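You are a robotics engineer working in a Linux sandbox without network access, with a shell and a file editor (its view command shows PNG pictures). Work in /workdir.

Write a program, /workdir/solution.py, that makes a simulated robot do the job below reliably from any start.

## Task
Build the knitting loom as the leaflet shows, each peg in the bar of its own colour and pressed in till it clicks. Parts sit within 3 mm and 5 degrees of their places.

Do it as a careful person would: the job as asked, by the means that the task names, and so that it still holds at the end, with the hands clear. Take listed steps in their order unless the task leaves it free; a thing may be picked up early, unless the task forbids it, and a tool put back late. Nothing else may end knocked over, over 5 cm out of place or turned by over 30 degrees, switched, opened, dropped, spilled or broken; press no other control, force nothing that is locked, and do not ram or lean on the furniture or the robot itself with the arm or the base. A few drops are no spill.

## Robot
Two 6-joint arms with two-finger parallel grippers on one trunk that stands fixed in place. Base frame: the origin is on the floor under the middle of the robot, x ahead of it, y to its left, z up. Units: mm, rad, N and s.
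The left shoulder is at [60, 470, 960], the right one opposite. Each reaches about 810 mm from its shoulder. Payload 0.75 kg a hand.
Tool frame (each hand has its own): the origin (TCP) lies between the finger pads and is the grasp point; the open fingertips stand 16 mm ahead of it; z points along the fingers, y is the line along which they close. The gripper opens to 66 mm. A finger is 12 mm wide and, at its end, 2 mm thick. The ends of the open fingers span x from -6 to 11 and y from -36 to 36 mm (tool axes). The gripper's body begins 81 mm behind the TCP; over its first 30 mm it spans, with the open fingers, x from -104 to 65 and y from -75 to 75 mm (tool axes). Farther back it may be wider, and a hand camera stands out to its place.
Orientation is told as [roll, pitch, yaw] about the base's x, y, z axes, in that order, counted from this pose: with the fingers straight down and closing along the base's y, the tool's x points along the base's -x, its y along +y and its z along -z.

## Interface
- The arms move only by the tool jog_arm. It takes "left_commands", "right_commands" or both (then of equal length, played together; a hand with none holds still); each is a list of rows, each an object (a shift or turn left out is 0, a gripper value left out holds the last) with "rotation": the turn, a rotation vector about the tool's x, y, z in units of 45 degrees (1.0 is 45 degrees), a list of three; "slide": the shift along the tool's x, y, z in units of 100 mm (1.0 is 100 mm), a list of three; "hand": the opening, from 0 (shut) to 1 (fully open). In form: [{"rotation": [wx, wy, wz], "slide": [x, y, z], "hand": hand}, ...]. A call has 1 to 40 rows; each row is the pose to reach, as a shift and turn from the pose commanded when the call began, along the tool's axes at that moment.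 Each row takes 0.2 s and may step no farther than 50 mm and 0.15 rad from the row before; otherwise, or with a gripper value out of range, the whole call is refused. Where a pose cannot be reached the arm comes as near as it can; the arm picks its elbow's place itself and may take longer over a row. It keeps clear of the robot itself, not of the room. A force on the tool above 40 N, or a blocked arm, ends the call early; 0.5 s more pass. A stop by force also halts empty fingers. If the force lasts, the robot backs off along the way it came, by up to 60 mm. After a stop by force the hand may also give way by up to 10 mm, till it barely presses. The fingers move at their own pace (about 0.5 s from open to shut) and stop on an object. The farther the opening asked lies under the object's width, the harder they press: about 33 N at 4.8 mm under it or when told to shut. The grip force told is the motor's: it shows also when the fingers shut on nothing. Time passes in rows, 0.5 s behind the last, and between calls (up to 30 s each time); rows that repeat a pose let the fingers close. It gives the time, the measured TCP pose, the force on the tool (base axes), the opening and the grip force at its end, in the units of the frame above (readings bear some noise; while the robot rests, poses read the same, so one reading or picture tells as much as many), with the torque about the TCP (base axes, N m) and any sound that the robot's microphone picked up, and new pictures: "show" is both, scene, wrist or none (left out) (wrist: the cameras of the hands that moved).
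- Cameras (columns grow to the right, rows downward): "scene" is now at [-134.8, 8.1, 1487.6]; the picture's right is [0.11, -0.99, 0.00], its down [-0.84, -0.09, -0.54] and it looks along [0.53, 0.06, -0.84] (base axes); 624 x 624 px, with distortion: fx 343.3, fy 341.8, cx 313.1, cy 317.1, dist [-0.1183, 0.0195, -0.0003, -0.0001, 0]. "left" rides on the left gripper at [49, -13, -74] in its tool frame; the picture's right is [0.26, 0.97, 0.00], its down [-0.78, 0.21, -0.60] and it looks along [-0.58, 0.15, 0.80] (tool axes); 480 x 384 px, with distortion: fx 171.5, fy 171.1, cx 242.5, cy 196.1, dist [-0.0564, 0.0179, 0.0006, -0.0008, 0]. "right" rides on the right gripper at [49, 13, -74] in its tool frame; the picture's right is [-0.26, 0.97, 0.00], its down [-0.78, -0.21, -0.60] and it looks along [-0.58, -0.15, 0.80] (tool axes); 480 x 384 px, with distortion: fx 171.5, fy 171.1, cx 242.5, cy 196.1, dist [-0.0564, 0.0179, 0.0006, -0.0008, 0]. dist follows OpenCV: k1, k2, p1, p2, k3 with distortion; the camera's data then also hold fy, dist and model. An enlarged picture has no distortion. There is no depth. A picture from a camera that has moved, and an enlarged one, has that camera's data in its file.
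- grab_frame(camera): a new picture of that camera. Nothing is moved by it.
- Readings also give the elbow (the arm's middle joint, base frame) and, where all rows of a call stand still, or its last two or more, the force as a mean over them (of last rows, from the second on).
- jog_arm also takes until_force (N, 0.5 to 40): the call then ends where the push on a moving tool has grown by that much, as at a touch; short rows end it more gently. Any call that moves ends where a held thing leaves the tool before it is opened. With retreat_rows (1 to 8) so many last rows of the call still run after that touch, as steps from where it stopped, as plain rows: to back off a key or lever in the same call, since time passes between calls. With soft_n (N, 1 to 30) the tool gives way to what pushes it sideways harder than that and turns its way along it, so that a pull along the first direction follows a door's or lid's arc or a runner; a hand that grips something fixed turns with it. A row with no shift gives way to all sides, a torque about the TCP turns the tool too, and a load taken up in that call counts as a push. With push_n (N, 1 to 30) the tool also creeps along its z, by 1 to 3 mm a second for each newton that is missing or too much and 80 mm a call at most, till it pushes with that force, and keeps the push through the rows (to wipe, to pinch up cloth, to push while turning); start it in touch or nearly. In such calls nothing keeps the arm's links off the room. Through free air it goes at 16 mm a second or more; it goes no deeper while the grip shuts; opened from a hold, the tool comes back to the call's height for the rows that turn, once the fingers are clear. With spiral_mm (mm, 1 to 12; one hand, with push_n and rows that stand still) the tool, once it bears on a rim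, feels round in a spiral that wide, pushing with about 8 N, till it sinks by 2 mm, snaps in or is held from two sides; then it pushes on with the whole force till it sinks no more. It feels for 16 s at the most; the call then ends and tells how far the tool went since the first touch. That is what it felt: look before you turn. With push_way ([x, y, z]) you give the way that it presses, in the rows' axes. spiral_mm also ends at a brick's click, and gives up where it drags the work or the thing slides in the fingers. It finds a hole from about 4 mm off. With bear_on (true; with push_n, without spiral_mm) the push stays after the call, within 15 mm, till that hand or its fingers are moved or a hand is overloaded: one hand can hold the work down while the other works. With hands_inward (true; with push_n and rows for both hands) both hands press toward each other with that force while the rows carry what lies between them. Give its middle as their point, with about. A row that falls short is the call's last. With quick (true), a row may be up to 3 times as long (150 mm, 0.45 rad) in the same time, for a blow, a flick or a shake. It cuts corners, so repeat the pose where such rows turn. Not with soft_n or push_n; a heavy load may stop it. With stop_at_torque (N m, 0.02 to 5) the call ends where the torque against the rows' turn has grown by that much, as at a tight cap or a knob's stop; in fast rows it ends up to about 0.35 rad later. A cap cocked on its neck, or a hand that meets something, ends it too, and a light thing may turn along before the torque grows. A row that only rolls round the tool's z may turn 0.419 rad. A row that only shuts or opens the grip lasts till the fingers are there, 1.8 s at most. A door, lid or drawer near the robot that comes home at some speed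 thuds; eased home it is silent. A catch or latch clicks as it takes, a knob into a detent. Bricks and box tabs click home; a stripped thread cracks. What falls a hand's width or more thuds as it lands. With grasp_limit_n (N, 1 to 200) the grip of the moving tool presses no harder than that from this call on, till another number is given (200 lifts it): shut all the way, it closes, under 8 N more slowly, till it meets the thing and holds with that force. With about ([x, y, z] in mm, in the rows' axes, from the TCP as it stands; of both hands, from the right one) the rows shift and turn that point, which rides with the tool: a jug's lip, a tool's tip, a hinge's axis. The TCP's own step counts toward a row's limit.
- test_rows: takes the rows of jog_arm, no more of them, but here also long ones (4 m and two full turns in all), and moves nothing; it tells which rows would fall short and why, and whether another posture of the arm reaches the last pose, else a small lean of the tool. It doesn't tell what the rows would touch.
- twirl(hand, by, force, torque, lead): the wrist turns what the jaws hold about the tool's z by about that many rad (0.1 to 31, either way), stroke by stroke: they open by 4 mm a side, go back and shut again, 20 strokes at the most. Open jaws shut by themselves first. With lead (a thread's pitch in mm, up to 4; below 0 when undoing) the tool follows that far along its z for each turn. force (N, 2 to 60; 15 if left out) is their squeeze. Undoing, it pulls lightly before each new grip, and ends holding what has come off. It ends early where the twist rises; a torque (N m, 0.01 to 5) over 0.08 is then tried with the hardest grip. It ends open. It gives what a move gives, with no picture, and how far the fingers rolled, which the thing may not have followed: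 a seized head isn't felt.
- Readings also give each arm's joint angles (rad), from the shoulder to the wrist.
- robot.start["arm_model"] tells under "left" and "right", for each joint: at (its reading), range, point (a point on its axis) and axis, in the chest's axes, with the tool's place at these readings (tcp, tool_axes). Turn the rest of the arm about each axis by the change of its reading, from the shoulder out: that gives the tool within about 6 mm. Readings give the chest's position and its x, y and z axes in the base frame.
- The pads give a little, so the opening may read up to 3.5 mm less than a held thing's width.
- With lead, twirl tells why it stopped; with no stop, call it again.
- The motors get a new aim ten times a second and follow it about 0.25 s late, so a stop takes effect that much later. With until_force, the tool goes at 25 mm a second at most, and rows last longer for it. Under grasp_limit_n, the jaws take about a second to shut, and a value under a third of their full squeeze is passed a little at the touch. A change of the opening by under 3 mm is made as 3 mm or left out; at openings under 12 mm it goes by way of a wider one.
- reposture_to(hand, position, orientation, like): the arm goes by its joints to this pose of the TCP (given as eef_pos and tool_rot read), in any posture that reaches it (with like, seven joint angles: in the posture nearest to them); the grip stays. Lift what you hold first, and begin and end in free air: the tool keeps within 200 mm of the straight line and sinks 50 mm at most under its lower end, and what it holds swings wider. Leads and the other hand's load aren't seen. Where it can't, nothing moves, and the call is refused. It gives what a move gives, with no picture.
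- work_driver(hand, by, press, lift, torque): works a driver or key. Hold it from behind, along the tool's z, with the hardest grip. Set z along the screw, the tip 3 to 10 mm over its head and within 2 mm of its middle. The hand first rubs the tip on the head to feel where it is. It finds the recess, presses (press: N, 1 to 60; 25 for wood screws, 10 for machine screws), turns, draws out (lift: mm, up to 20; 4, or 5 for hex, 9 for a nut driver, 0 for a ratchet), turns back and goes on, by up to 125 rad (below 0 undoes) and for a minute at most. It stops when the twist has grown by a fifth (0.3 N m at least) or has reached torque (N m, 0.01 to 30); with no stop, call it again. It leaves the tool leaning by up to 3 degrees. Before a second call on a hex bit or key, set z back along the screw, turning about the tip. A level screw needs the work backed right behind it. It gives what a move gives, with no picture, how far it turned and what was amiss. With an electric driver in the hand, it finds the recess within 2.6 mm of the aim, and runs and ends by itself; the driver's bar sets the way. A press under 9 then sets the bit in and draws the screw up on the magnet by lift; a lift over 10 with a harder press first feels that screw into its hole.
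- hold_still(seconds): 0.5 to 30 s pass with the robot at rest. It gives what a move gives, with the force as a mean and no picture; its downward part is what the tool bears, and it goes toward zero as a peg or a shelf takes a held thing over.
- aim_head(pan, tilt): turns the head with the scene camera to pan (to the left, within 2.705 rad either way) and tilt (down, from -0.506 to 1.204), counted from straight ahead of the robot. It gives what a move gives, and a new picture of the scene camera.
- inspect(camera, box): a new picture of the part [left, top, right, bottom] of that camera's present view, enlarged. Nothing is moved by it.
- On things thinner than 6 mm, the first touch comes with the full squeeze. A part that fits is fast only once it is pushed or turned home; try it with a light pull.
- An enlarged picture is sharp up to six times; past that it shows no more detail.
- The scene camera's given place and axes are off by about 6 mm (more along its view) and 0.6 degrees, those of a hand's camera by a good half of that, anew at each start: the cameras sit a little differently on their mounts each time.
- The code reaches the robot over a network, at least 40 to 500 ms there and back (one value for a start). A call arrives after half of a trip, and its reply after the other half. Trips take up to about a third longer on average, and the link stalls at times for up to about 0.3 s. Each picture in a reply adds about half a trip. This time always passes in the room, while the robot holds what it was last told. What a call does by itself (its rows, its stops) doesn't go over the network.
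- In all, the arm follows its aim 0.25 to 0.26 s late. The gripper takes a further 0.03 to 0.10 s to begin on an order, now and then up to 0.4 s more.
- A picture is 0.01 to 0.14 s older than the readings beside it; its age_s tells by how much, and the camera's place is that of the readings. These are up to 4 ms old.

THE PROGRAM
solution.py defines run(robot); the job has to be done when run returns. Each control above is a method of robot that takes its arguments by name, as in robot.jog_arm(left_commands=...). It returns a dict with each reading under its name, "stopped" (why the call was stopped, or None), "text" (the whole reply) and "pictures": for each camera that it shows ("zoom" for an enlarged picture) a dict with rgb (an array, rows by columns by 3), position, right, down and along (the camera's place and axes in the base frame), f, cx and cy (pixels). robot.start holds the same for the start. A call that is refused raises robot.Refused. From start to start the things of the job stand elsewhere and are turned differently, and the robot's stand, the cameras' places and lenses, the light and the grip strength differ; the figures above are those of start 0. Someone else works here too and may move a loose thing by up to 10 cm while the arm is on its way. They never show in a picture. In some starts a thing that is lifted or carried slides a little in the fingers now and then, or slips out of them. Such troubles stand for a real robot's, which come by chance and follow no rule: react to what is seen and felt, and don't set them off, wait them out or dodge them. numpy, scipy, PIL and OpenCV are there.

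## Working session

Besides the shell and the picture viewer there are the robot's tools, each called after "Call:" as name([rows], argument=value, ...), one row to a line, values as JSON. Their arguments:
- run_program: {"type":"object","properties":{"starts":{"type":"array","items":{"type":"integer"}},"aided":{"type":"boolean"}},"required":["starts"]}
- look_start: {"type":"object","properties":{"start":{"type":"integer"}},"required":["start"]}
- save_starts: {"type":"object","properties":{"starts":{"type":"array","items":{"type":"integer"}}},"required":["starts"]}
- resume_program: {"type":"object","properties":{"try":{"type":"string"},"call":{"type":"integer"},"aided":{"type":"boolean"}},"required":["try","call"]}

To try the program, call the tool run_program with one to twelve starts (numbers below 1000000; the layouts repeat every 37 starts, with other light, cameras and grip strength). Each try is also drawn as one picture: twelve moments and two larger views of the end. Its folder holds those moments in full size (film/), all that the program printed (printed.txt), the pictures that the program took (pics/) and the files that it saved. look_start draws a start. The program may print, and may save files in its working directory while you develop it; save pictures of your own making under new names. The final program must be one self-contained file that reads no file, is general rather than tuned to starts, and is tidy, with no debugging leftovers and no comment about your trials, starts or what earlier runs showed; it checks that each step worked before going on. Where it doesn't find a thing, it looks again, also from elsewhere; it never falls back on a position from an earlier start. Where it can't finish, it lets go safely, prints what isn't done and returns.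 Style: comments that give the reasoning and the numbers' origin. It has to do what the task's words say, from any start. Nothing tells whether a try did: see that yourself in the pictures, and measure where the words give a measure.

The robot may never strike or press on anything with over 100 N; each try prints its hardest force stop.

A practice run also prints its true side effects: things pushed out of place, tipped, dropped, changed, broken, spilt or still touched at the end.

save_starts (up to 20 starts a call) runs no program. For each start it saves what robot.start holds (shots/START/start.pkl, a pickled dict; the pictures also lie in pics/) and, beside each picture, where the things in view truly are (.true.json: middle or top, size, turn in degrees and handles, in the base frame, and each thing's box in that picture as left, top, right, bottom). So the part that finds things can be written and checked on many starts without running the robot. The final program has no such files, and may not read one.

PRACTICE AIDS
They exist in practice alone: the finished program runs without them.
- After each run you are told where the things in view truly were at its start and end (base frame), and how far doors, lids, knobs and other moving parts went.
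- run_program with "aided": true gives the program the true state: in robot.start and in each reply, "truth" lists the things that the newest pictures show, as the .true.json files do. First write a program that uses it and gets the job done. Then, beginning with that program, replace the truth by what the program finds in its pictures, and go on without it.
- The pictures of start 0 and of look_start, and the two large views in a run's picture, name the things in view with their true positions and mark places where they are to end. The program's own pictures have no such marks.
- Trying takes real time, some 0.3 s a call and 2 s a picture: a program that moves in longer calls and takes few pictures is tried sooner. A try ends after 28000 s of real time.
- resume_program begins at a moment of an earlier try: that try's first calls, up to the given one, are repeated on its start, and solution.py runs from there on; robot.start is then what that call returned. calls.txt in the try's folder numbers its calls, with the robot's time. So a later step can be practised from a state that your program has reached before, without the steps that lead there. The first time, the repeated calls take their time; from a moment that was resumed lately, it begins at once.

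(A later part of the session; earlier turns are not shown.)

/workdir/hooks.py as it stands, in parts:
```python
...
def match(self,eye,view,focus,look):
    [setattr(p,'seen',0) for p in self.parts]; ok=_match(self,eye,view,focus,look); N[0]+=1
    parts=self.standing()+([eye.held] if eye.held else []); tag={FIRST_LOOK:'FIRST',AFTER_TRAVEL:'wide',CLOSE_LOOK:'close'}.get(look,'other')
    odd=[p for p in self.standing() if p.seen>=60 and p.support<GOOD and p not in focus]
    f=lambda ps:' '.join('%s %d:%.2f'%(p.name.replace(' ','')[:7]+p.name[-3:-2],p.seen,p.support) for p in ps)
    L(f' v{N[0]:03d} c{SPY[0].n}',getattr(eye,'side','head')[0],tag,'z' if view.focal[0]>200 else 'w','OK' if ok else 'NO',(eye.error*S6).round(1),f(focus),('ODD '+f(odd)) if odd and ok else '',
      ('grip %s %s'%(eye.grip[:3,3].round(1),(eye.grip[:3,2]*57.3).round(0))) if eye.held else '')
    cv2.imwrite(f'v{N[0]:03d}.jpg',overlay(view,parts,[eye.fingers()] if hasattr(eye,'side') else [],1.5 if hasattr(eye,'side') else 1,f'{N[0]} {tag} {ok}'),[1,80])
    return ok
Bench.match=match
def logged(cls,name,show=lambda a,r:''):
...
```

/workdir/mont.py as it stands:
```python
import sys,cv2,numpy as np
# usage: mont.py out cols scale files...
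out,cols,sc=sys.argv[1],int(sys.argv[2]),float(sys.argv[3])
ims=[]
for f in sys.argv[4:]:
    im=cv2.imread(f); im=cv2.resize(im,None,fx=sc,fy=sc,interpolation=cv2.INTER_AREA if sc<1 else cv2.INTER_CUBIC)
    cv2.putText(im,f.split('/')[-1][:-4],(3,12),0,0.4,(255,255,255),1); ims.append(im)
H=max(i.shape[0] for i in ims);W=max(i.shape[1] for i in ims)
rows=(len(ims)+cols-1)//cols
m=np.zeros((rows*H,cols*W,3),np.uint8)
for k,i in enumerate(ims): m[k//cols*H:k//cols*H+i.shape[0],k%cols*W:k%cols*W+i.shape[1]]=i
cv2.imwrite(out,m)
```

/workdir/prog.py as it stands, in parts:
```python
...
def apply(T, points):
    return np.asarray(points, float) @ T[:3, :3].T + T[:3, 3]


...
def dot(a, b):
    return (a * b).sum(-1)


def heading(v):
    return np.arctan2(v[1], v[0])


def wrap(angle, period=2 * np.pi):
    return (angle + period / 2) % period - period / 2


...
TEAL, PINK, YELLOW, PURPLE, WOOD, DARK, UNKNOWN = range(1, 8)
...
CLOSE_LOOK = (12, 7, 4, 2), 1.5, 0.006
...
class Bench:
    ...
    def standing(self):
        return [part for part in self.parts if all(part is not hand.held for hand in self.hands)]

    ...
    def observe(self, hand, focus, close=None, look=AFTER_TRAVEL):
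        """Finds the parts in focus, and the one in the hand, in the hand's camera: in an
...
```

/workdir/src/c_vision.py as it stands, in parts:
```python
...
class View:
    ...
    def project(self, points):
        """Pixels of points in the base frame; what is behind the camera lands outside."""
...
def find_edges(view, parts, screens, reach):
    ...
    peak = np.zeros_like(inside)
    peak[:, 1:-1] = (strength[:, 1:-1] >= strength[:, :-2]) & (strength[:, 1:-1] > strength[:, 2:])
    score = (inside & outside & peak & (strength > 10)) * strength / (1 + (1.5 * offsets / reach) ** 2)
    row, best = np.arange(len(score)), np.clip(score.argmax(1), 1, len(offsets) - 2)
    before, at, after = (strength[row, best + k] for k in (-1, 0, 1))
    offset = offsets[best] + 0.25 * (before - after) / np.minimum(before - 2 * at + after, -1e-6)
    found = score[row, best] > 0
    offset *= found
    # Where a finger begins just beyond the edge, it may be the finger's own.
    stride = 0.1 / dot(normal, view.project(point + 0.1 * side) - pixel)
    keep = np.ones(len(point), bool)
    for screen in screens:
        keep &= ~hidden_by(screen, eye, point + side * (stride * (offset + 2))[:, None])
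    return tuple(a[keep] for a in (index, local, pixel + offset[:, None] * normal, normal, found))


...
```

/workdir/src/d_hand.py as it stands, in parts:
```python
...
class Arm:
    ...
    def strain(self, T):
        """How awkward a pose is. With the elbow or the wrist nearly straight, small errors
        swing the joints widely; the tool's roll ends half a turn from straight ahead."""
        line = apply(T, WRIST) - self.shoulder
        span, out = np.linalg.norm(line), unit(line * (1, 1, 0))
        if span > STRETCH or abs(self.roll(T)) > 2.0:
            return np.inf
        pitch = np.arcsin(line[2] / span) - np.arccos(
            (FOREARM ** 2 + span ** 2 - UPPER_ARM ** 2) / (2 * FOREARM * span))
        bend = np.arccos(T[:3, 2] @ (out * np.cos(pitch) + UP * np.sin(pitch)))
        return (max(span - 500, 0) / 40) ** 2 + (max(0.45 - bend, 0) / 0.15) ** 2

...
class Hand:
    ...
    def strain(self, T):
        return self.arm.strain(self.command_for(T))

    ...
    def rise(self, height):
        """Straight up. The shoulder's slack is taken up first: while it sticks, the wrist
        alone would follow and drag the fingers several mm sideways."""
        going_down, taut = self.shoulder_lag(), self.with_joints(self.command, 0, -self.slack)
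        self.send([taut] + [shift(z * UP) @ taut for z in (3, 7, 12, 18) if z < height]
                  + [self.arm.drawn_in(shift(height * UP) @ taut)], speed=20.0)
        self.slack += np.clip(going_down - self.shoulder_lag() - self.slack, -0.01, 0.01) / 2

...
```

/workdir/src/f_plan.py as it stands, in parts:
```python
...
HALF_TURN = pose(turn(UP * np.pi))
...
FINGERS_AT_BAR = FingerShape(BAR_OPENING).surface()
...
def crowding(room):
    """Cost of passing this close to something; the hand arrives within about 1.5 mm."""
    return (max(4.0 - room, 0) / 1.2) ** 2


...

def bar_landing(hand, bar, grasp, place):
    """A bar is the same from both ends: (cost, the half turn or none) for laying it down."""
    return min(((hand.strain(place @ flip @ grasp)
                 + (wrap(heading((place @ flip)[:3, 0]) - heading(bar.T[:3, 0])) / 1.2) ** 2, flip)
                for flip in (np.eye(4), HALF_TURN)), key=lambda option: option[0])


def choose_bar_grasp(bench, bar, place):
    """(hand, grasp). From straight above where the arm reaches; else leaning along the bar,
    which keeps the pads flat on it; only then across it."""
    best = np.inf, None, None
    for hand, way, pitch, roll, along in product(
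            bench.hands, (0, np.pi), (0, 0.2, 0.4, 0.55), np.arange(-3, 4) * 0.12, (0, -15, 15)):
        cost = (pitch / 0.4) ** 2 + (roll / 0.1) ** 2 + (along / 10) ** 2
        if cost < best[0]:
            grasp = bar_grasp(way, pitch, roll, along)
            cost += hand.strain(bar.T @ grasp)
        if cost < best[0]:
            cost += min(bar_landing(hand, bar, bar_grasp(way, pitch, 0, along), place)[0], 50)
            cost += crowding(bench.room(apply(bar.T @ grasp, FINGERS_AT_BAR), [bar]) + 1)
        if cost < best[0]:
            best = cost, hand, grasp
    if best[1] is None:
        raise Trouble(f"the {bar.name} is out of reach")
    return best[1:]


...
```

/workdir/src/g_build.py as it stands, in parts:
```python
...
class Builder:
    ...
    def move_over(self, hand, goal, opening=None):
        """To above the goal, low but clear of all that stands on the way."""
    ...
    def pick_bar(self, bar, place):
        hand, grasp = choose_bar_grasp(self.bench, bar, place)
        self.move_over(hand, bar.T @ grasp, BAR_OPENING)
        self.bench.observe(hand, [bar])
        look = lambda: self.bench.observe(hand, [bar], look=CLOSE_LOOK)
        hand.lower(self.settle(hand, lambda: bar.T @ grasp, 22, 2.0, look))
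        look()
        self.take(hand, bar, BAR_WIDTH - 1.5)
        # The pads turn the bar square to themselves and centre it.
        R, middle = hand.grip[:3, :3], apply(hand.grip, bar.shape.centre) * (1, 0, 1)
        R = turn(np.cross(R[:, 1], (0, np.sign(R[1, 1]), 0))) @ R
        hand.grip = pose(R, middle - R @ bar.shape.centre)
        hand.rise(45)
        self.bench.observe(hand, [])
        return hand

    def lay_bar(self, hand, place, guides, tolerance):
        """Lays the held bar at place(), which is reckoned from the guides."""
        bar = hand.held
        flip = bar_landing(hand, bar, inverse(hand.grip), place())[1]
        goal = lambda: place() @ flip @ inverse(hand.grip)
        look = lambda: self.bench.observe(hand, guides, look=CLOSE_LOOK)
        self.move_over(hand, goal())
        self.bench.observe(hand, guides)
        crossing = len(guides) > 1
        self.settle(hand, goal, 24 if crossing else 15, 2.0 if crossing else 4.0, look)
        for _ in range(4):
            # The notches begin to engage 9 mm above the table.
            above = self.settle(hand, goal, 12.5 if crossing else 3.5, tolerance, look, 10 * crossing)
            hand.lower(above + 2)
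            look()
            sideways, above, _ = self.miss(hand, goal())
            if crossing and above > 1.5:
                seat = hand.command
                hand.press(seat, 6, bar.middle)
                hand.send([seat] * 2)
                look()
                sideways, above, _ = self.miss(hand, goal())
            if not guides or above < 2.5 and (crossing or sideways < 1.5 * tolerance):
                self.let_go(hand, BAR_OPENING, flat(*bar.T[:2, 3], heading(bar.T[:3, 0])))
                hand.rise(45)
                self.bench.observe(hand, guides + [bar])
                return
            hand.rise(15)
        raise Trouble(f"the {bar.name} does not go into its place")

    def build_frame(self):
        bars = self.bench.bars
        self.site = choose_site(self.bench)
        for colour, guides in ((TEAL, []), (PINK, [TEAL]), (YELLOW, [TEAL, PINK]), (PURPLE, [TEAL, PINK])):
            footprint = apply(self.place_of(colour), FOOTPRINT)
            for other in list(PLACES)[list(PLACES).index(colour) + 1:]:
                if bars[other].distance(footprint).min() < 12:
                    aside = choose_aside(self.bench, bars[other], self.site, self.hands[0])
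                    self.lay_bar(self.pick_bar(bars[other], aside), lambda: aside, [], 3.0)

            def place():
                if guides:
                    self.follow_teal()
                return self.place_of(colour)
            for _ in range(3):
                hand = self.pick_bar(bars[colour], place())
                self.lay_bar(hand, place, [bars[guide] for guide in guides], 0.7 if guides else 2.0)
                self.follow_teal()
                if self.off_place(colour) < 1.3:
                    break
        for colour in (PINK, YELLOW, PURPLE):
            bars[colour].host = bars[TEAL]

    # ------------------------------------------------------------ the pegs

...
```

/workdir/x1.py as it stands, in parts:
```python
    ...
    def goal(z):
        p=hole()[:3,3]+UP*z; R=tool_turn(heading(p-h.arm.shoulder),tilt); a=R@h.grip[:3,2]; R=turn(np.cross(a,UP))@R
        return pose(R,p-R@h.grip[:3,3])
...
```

View /workdir/m.png

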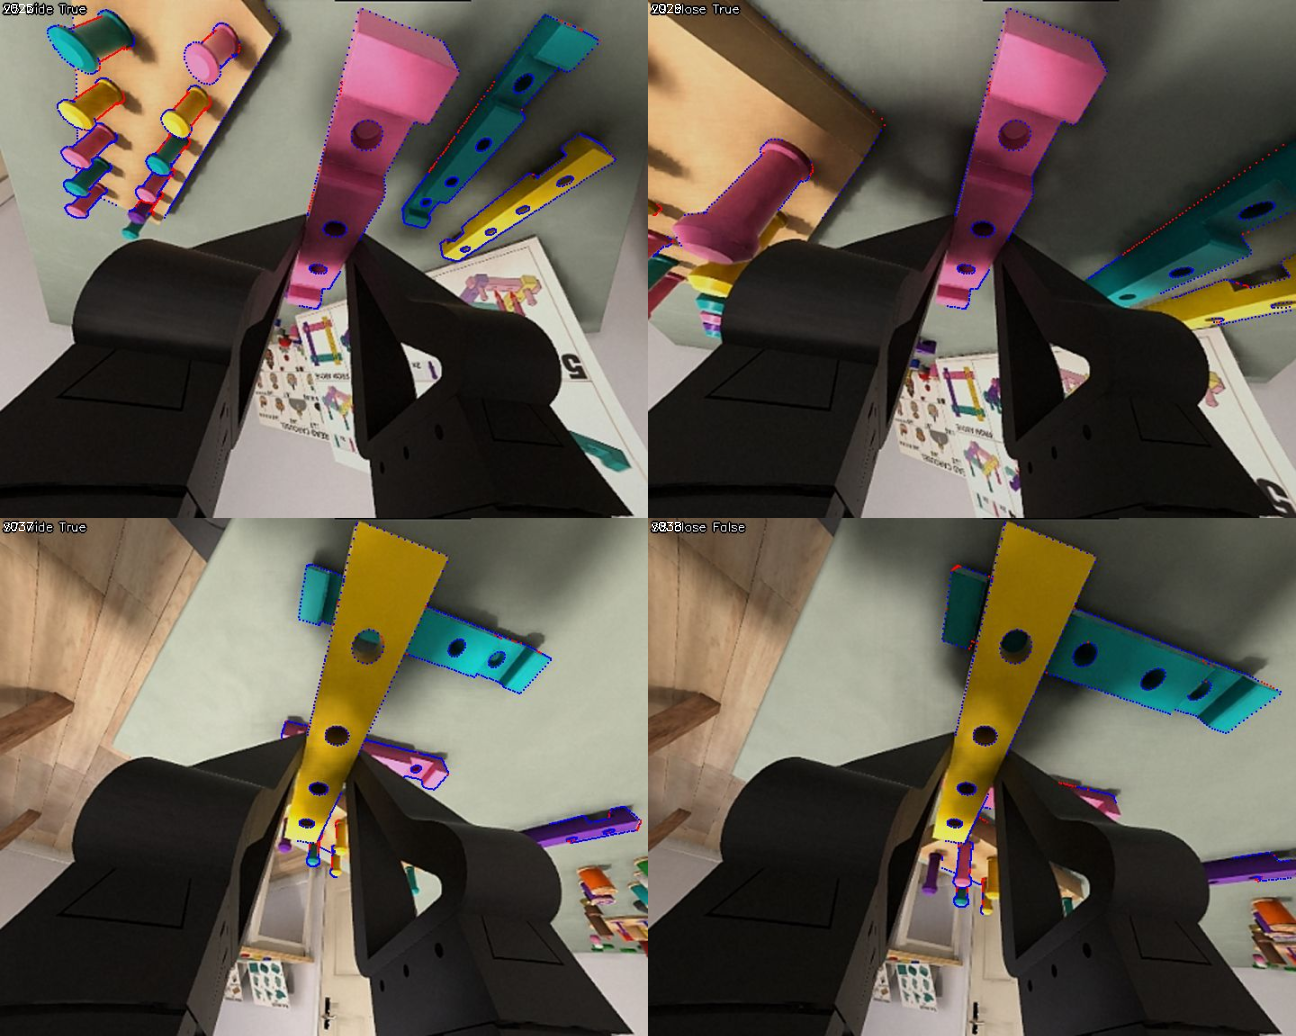

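```bash
cd /workdir; python3 - <<'E'
import cv2,numpy as np
im=cv2.imread('runs/019_start0/pics/067_left.png')[:,:,::-1]
print(im[135:152,420].tolist())
E
python3 - <<'E'
s=open('src/c_vision.py').read()
s=s.replace("""    # Where a finger begins just beyond the edge, it may be the finger's own.
    stride = 0.1 / dot(normal, view.project(point + 0.1 * side) - pixel)
    keep = np.ones(len(point), bool)
""","""    # Deep shade and the robot's black parts tell nothing; and where a finger begins just
    # beyond the edge, it may be the finger's own.
    keep = found | (colour == DARK) | (labels[:, labels.shape[1] // 2 - 2] != DARK)
    stride = 0.1 / dot(normal, view.project(point + 0.1 * side) - pixel)
""")
open('src/c_vision.py','w').write(s)
s=open('src/d_hand.py').read()
s=s.replace("(max(span - 500, 0) / 40) ** 2","(max(span - 515, 0) / 35) ** 2")
open('src/d_hand.py','w').write(s)
s=open('src/f_plan.py').read()
old=s[s.index('def bar_landing'):s.index('def choose_bar_grasp')]
new='''def bar_landing(bench, hand, bar, grasp, place):
    """A bar is the same from both ends: (cost, the half turn or none) for laying it down."""
    def cost(flip):
        turned = wrap(heading((place @ flip)[:3, 0]) - heading(bar.T[:3, 0]))
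        room = bench.room(apply(place @ flip @ grasp, FINGERS_AT_BAR), [bar])
        return hand.strain(place @ flip @ grasp) + (turned / 1.2) ** 2 + crowding(room + 1)
    return min(((cost(flip), flip) for flip in (np.eye(4), HALF_TURN)), key=lambda option: option[0])


'''
s=s.replace(old,new).replace("min(bar_landing(hand, bar,","min(bar_landing(bench, hand, bar,").replace("(pitch / 0.4) ** 2 + (roll / 0.1) ** 2","(pitch / 0.25) ** 2 + (roll / 0.08) ** 2")
open('src/f_plan.py','w').write(s)
s=open('src/g_build.py').read()
s=s.replace("flip = bar_landing(hand, bar,","flip = bar_landing(self.bench, hand, bar,")
s=s.replace("""        look = lambda: self.bench.observe(hand, guides, look=CLOSE_LOOK)
        self.move_over(hand, goal())
        self.bench.observe(hand, guides)
        crossing = len(guides) > 1
""","""        self.move_over(hand, goal())
        self.bench.observe(hand, guides)
        # Lower down, the fingers hide all but the bar that lies under the camera.
        nearest = sorted(guides, key=lambda guide: np.linalg.norm(guide.middle - (goal() @ hand.camera)[:3, 3]))
        look = lambda: self.bench.observe(hand, nearest[:1], look=CLOSE_LOOK)
        crossing = len(guides) > 1
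""")
s=s.replace("""                hand.rise(45)
                self.bench.observe(hand, guides + [bar])""","""                hand.rise(60)
                self.bench.observe(hand, guides + [bar])""")
s=s.replace("""                    break
        for colour in (PINK, YELLOW, PURPLE):
            bars[colour].host = bars[TEAL]
""","""                    break
            if guides:
                bars[colour].host = bars[TEAL]
""")
open('src/g_build.py','w').write(s)
s=open('hooks.py').read()
s=s.replace("    return ok\n","    pickle.dump(dict(call=SPY[0].n,T=view.T,gain=eye.gain,parts=[(p.name,p.colour,p.T,p in focus,p is eye.held) for p in parts],pose=eye.pose,opening=getattr(eye,'opening',0)),open('states.pkl','ab'))\n    return ok\n")
s=s.replace("odd=[p for p in self.standing() if p.seen>=60","odd=[p for p in self.standing() if p not in self.pegs and p.seen>=60")
open('hooks.py','w').write(s)
E
sh build.sh dbg.py hooks.py
```

```text
[ WARN:0@0.009] global loadsave.cpp:275 findDecoder imread_('runs/019_start0/pics/067_left.png'): can't open/read file: check file path/integrity
Traceback (most recent call last):
  File "<stdin>", line 2, in <module>
TypeError: 'NoneType' object is not subscriptable
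```

Call:
run_program(starts=[0], aided=true)

```text
start 0: the program ran to its end; ended at 172 s after 101 calls; force stops 0; side effects: loom purple is still touched; picture: runs/020_start0/film.png
truly, at the start (base frame, mm): loom bar middle [474.0, 150.0, 749.0], turned -15.0 degrees; loom bar middle [476.0, 72.0, 749.0], turned -2.0 degrees; loom bar middle [304.0, 123.0, 749.0], turned 87.0 degrees; loom bar middle [624.0, 114.0, 749.0], turned 85.0 degrees; loom peg middle [442.0, -87.0, 770.0], turned 92.0 degrees; loom peg middle [550.0, -83.0, 770.0], turned 92.0 degrees; loom peg middle [405.0, -50.0, 770.0], turned 92.0 degrees; loom peg middle [513.0, -47.0, 770.0], turned 92.0 degrees; loom peg middle [477.0, -48.0, 770.0], turned 92.0 degrees; loom peg middle [585.0, -44.0, 770.0], turned 92.0 degrees; loom peg middle [514.0, -85.0, 770.0], turned 92.0 degrees; loom peg middle [586.0, -82.0, 770.0], turned 92.0 degrees; loom peg middle [441.0, -49.0, 770.0], turned 92.0 degrees; loom peg middle [478.0, -86.0, 770.0], turned 92.0 degrees; loom peg middle [549.0, -46.0, 770.0], turned 92.0 degrees; loom peg middle [406.0, -88.0, 770.0], turned 92.0 degrees
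truly, at the end (base frame, mm): loom bar middle [341.0, 91.0, 749.0], turned 34.0 degrees; loom bar middle [391.0, 15.0, 749.0], turned 33.0 degrees; loom bar middle [328.0, 28.0, 749.0], turned -56.0 degrees; loom bar middle [399.0, 83.0, 799.0], turned 123.0 degrees; loom peg middle [442.0, -87.0, 770.0], turned 92.0 degrees; loom peg middle [550.0, -83.0, 770.0], turned 92.0 degrees; loom peg middle [405.0, -50.0, 770.0], turned 92.0 degrees; loom peg middle [513.0, -47.0, 770.0], turned 92.0 degrees; loom peg middle [477.0, -48.0, 770.0], turned 92.0 degrees; loom peg middle [585.0, -44.0, 770.0], turned 92.0 degrees; loom peg middle [514.0, -85.0, 770.0], turned 92.0 degrees; loom peg middle [586.0, -82.0, 770.0], turned 92.0 degrees; loom peg middle [441.0, -49.0, 770.0], turned 92.0 degrees; loom peg middle [478.0, -86.0, 770.0], turned 92.0 degrees; loom peg middle [549.0, -46.0, 770.0], turned 92.0 degrees; loom peg middle [406.0, -88.0, 770.0], turned 92.0 degrees
39, in lay_bar
    self.bench.observe(hand, guides)
    ~~~~~~~~~~~~~~~~~~^^^^^^^^^^^^^^
  File "solution.py", line 915, in observe
    raise Trouble("cannot make out the " + " and the ".join(
        part.name for part in focus if not part.shows))
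<run_path>.Trouble: cannot make out the purple bar
```

```bash
cd /workdir; cut -c1-170 runs/020_start0/log.txt | sed -n '/pick_bar.*yellow/,$p' | awk '/pick_bar.*pink/{f=1} f' | grep -v '^  File\|^    [a-z~ ]*[(~^]' | head -70;  python3 mont.py m.png 2 0.9 $(ls runs/020_start0/v*.jpg | tail -6 | head -4)
```

```text
pick_bar c48 t84 pink bar
      choose_bar_grasp left [ 1.15  0.   21.19] z[ 0.2   0.   -0.98] strain 0.8 
 v021 c50 l wide w OK [10.7 10.4  0.9  0.1 -0.1  0.6] pinkbarb 324:0.97  
 v022 c52 l close w OK [10.6 10.3  0.5 -0.  -0.1  0.6] pinkbarb 316:0.97  
      miss 1.62 h21.3 a0.4 F[ 2. -2.  3.] w31.7 lag[-0.3  4.1 -6.8] 
 v023 c54 l close w OK [10.6 10.4  0.3 -0.1 -0.1  0.6] pinkbarb 309:0.96  
 v024 c57 l wide w OK [10.6 10.4  0.3 -0.1 -0.1  0.6] pinkbarb 225:0.92  grip [ 3.4  0.  19.8] [-11.   0. -56.]
lay_bar c57 t98 left
 v025 c59 l wide w OK [11.2  9.8  0.9  0.2 -0.3  0.5] tealbarb 312:0.96 pinkbarb 225:0.94  grip [ 3.4  0.  19.8] [-11.   0. -56.]
 v026 c61 l close w OK [11.1  9.8  0.4  0.1 -0.3  0.5] tealbarb 149:0.99 pinkbarb 225:0.98  grip [ 3.3  0.  19.8] [-11.   0. -56.]
      miss 0.97 h13.8 a0.1 F[ 2. -2.  4.] w18.7 lag[-0.   3.  -6.9] 
 v027 c63 l close w OK [11.2  9.8  0.2  0.1 -0.2  0.5] tealbarb 117:0.98 pinkbarb 225:0.98  grip [ 3.3  0.  19.9] [-11.   0. -56.]
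      miss 0.11 h1.8 a0.3 F[-2.  1.  2.] w18.7 lag[ 0.2  2.9 -6.2] 
 v028 c65 l close w OK [11.1  9.8  0.3  0.1 -0.2  0.5] tealbarb 111:0.98 pinkbarb 225:0.98  grip [ 3.3  0.  19.9] [-11.   0. -56.]
      miss 0.75 h-0.1 a0.3 F[-1.  2.  4.] w18.7 lag[ 0.2  2.9 -6.2] 
 v029 c68 l wide w OK [11.1 10.1  0.6  0.1 -0.3  0.4] tealbarb 252:0.92 pinkbarb 322:0.99  
pick_bar c68 t115 yellow bar
      choose_bar_grasp left [ 3.  0. 20.] z[ 0.  0. -1.] strain 0.0 
 v030 c70 l wide w OK [ 9.6 11.   0.4 -0.  -0.3  0.3] yellowbb 296:0.99  
 v031 c72 l close w OK [ 9.7 10.9  0.4 -0.1 -0.3  0.3] yellowbb 311:0.99  
      miss 3.21 h22.1 a0.5 F[ 0. -1.  3.] w31.7 lag[-2.   4.  -6.6] 
 v032 c74 l close w OK [ 9.6 10.9  0.2 -0.1 -0.3  0.3] yellowbb 311:0.99  
      miss 0.37 h21.9 a0.1 F[ 1. -1.  2.] w31.7 lag[-1.8  4.1 -6.8] 
 v033 c76 l close w OK [ 9.6 10.7  0.1 -0.1 -0.3  0.3] yellowbb 310:0.99  
 v034 c79 l wide w OK [ 9.6 10.7  0.3 -0.1 -0.4  0.3] yellowbb 227:0.98  grip [ 2.3  0.  19.2] [  0.   1. -57.]
lay_bar c79 t133 left
 v035 c81 l wide w OK [10.6  9.9  0.4 -0.2 -0.5  0.3] tealbarb 208:0.96 pinkbarb 32:0.65 yellowbb 227:0.92  grip [ 2.3  0.  19.2] [  0.   1. -57.]
 v036 c83 l close w OK [10.8  9.8  0.4 -0.2 -0.6  0.3] tealbarb 214:0.99 yellowbb 227:0.96  grip [ 2.3 -0.1 19.2] [  0.   1. -57.]
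      miss 1.95 h24.1 a0.6 F[ 1. -2.  3.] w19.0 lag[-0.9  2.9 -7.2] 
 v037 c85 l close w OK [10.7  9.8  0.3 -0.2 -0.6  0.3] tealbarb 219:0.96 yellowbb 227:0.98  grip [ 2.3 -0.1 19.2] [  0.   1. -57.]
      miss 0.69 h11.5 a0.2 F[-0. -1.  3.] w18.7 lag[-0.9  2.9 -6.6] 
 v038 c87 l close w OK [10.7  9.8  0.1 -0.2 -0.5  0.3] tealbarb 210:0.95 yellowbb 227:0.93  grip [ 2.3  0.  19.2] [  0.   1. -57.]
      miss 0.30 h0.6 a0.3 F[-2.  1.  6.] w18.7 lag[-0.9  2.9 -6.6] 
 v039 c90 l wide w OK [10.9  9.7  0.5  0.  -0.3  0.3] tealbarb 241:0.96 pinkbarb 87:0.93 yellowbb 307:0.99  
pick_bar c90 t153 purple bar
      choose_bar_grasp left [ 0.74  2.25 25.8 ] z[-0.39 -0.22 -0.89] strain 4.7 
 v040 c92 l wide w OK [11.5 11.2  0.4  0.2  0.2  0.5] purplebb 275:0.91  
 v041 c94 l close w OK [11.4 11.2  0.4  0.2  0.2  0.5] purplebb 249:0.92  
      miss 1.53 h20.3 a0.3 F[ 2. -1.  3.] w31.7 lag[ 0.1  3.6 -5.6] 
   TEXT 95 jog_arm the left upper arm leant on something, up to 8 N
   KEYS {'the left upper arm leant on something, up to 8 N': ''}
 v042 c96 l close w OK [11.4 11.2  0.5  0.2  0.2  0.5] purplebb 241:0.90  
   TEXT 97 jog_arm the left upper arm leant on something, up to 9 N
   KEYS {'the left upper arm leant on something, up to 9 N': ''}
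   TEXT 98 jog_arm the left upper arm leant on something, up to 9 N
 v043 c99 l wide w OK [11.4 11.2  0.5  0.2  0.2  0.5] purplebb 239:0.51  grip [10.8 -0.8 29. ] [-23.   2. -53.]
lay_bar c99 t168 left
 v044 c101 l wide w NO [11.4 11.2  0.5  0.2  0.2  0.5] tealbarb 121:0.96 pinkbarb 131:0.79 purplebb 237:0.42  grip [10.8 -0.8 29. ] [-23.   2. -53.]
 v045 c101 l FIRST w NO [11.4 11.2  0.5  0.2  0.2  0.5] tealbarb 120:0.97 pinkbarb 132:0.80 purplebb 236:0.43  grip [10.8 -0.8 29. ] [-23.   2. -53.]
      seek teal bar False 351.4 101.0 33.9 200:0.04 (1.5s)
 v046 c101 l wide w NO [11.4 11.2  0.5  0.2  0.2  0.5] tealbarb 121:0.96 pinkbarb 131:0.79 purplebb 237:0.42  grip [10.8 -0.8 29. ] [-23.   2. -53.]
Traceback (most recent call last):
<run_path>.Trouble: cannot make out the purple bar

END calls 101 clock 170.9 real 140
```

View /workdir/m.png

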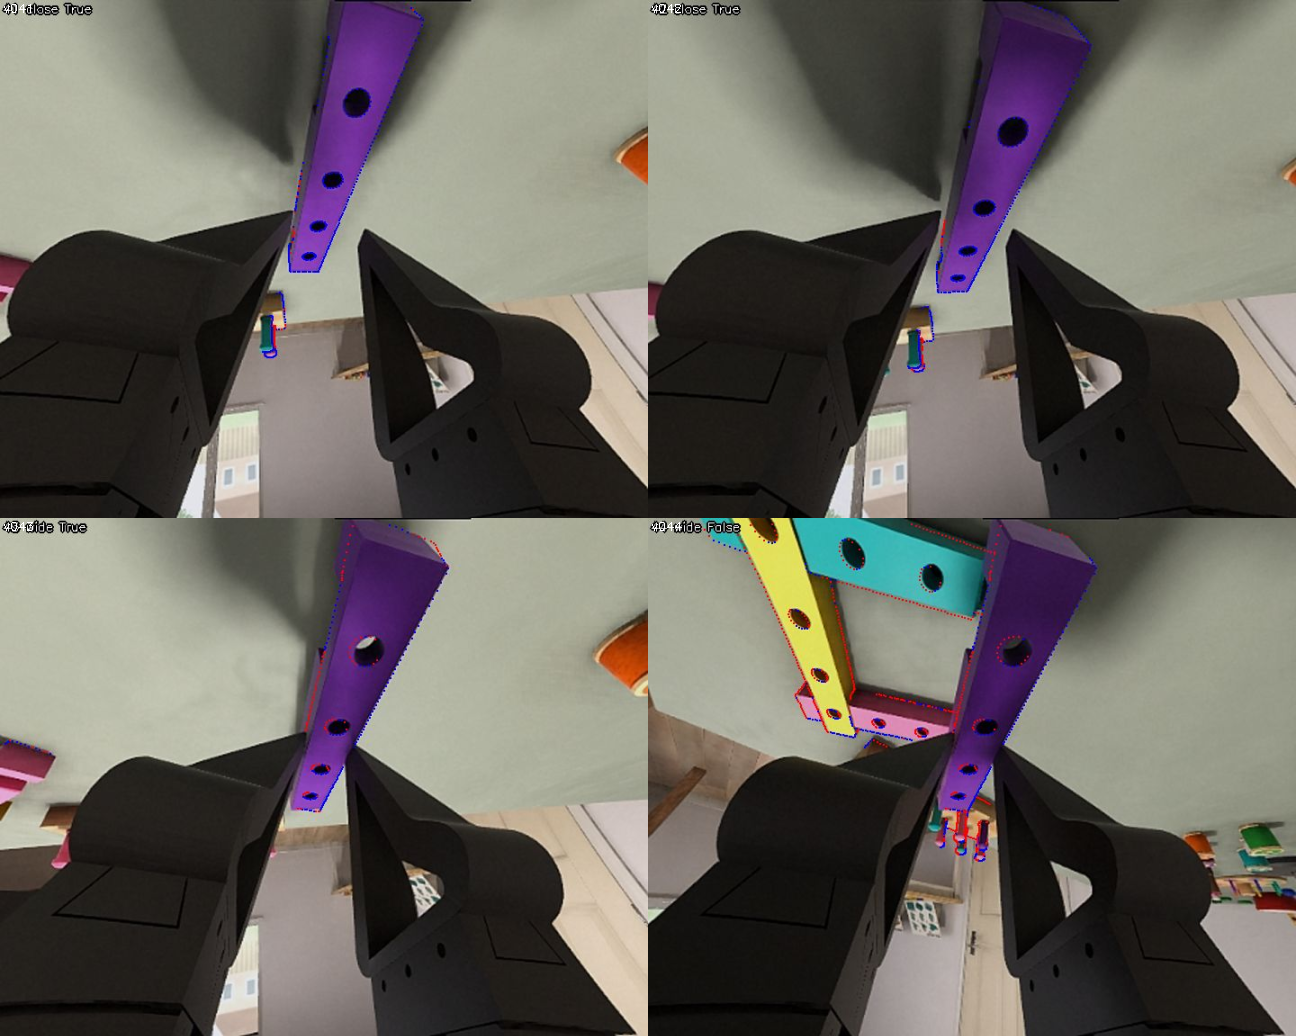

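```bash
cd /workdir; ls runs/020_start0/film; grep -n "leant" -r runs/020_start0/printed.txt runs/020_start0/calls.txt | head; tail -12 runs/020_start0/calls.txt | cut -c1-200; python3 - <<'E'
import json
for k in (0,4,12,18,15):
  for t in json.load(open(f'/workdir/shots/{k}/pics/000_scene.true.json'))['things']:
    if t['name'] not in('loom bar','loom peg'): print(k,t)
E
```

```text
00_0s.png
01_8s.png
02_30s.png
03_42s.png
04_55s.png
05_73s.png
06_84s.png
07_101s.png
08_115s.png
09_128s.png
10_153s.png
11_172s.png
90 153.0 s grab_frame
91 156.6 s jog_arm
92 156.9 s grab_frame
93 160.0 s jog_arm
94 160.3 s grab_frame
95 162.8 s jog_arm
96 163.1 s grab_frame
97 165.2 s jog_arm
98 167.6 s jog_arm
99 168.0 s grab_frame
100 170.9 s jog_arm
101 171.2 s grab_frame
12 {'name': 'loom leaflet', 'centre': [492.0, 325.0, 873.0], 'size': [420.0, 193.0, 265.0], 'yaw': 6.0, 'tilt': 0, 'foot_top_z': [740.0, 1005.0], 'box': [224, 236, 314, 376]}
12 {'name': 'peg holder', 'centre': [498.0, -64.0, 750.0], 'size': [214.0, 68.0, 20.0], 'yaw': -11.0, 'tilt': 0, 'foot_top_z': [740.0, 760.0], 'box': [370, 314, 410, 373]}
18 {'name': 'loom leaflet', 'centre': [520.0, 398.0, 873.0], 'size': [420.0, 193.0, 265.0], 'yaw': -7.0, 'tilt': 0, 'foot_top_z': [740.0, 1005.0], 'box': [67, 293, 209, 437]}
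18 {'name': 'peg holder', 'centre': [496.0, -80.0, 750.0], 'size': [214.0, 68.0, 20.0], 'yaw': -1.0, 'tilt': 0, 'foot_top_z': [740.0, 760.0], 'box': [297, 339, 326, 395]}
```

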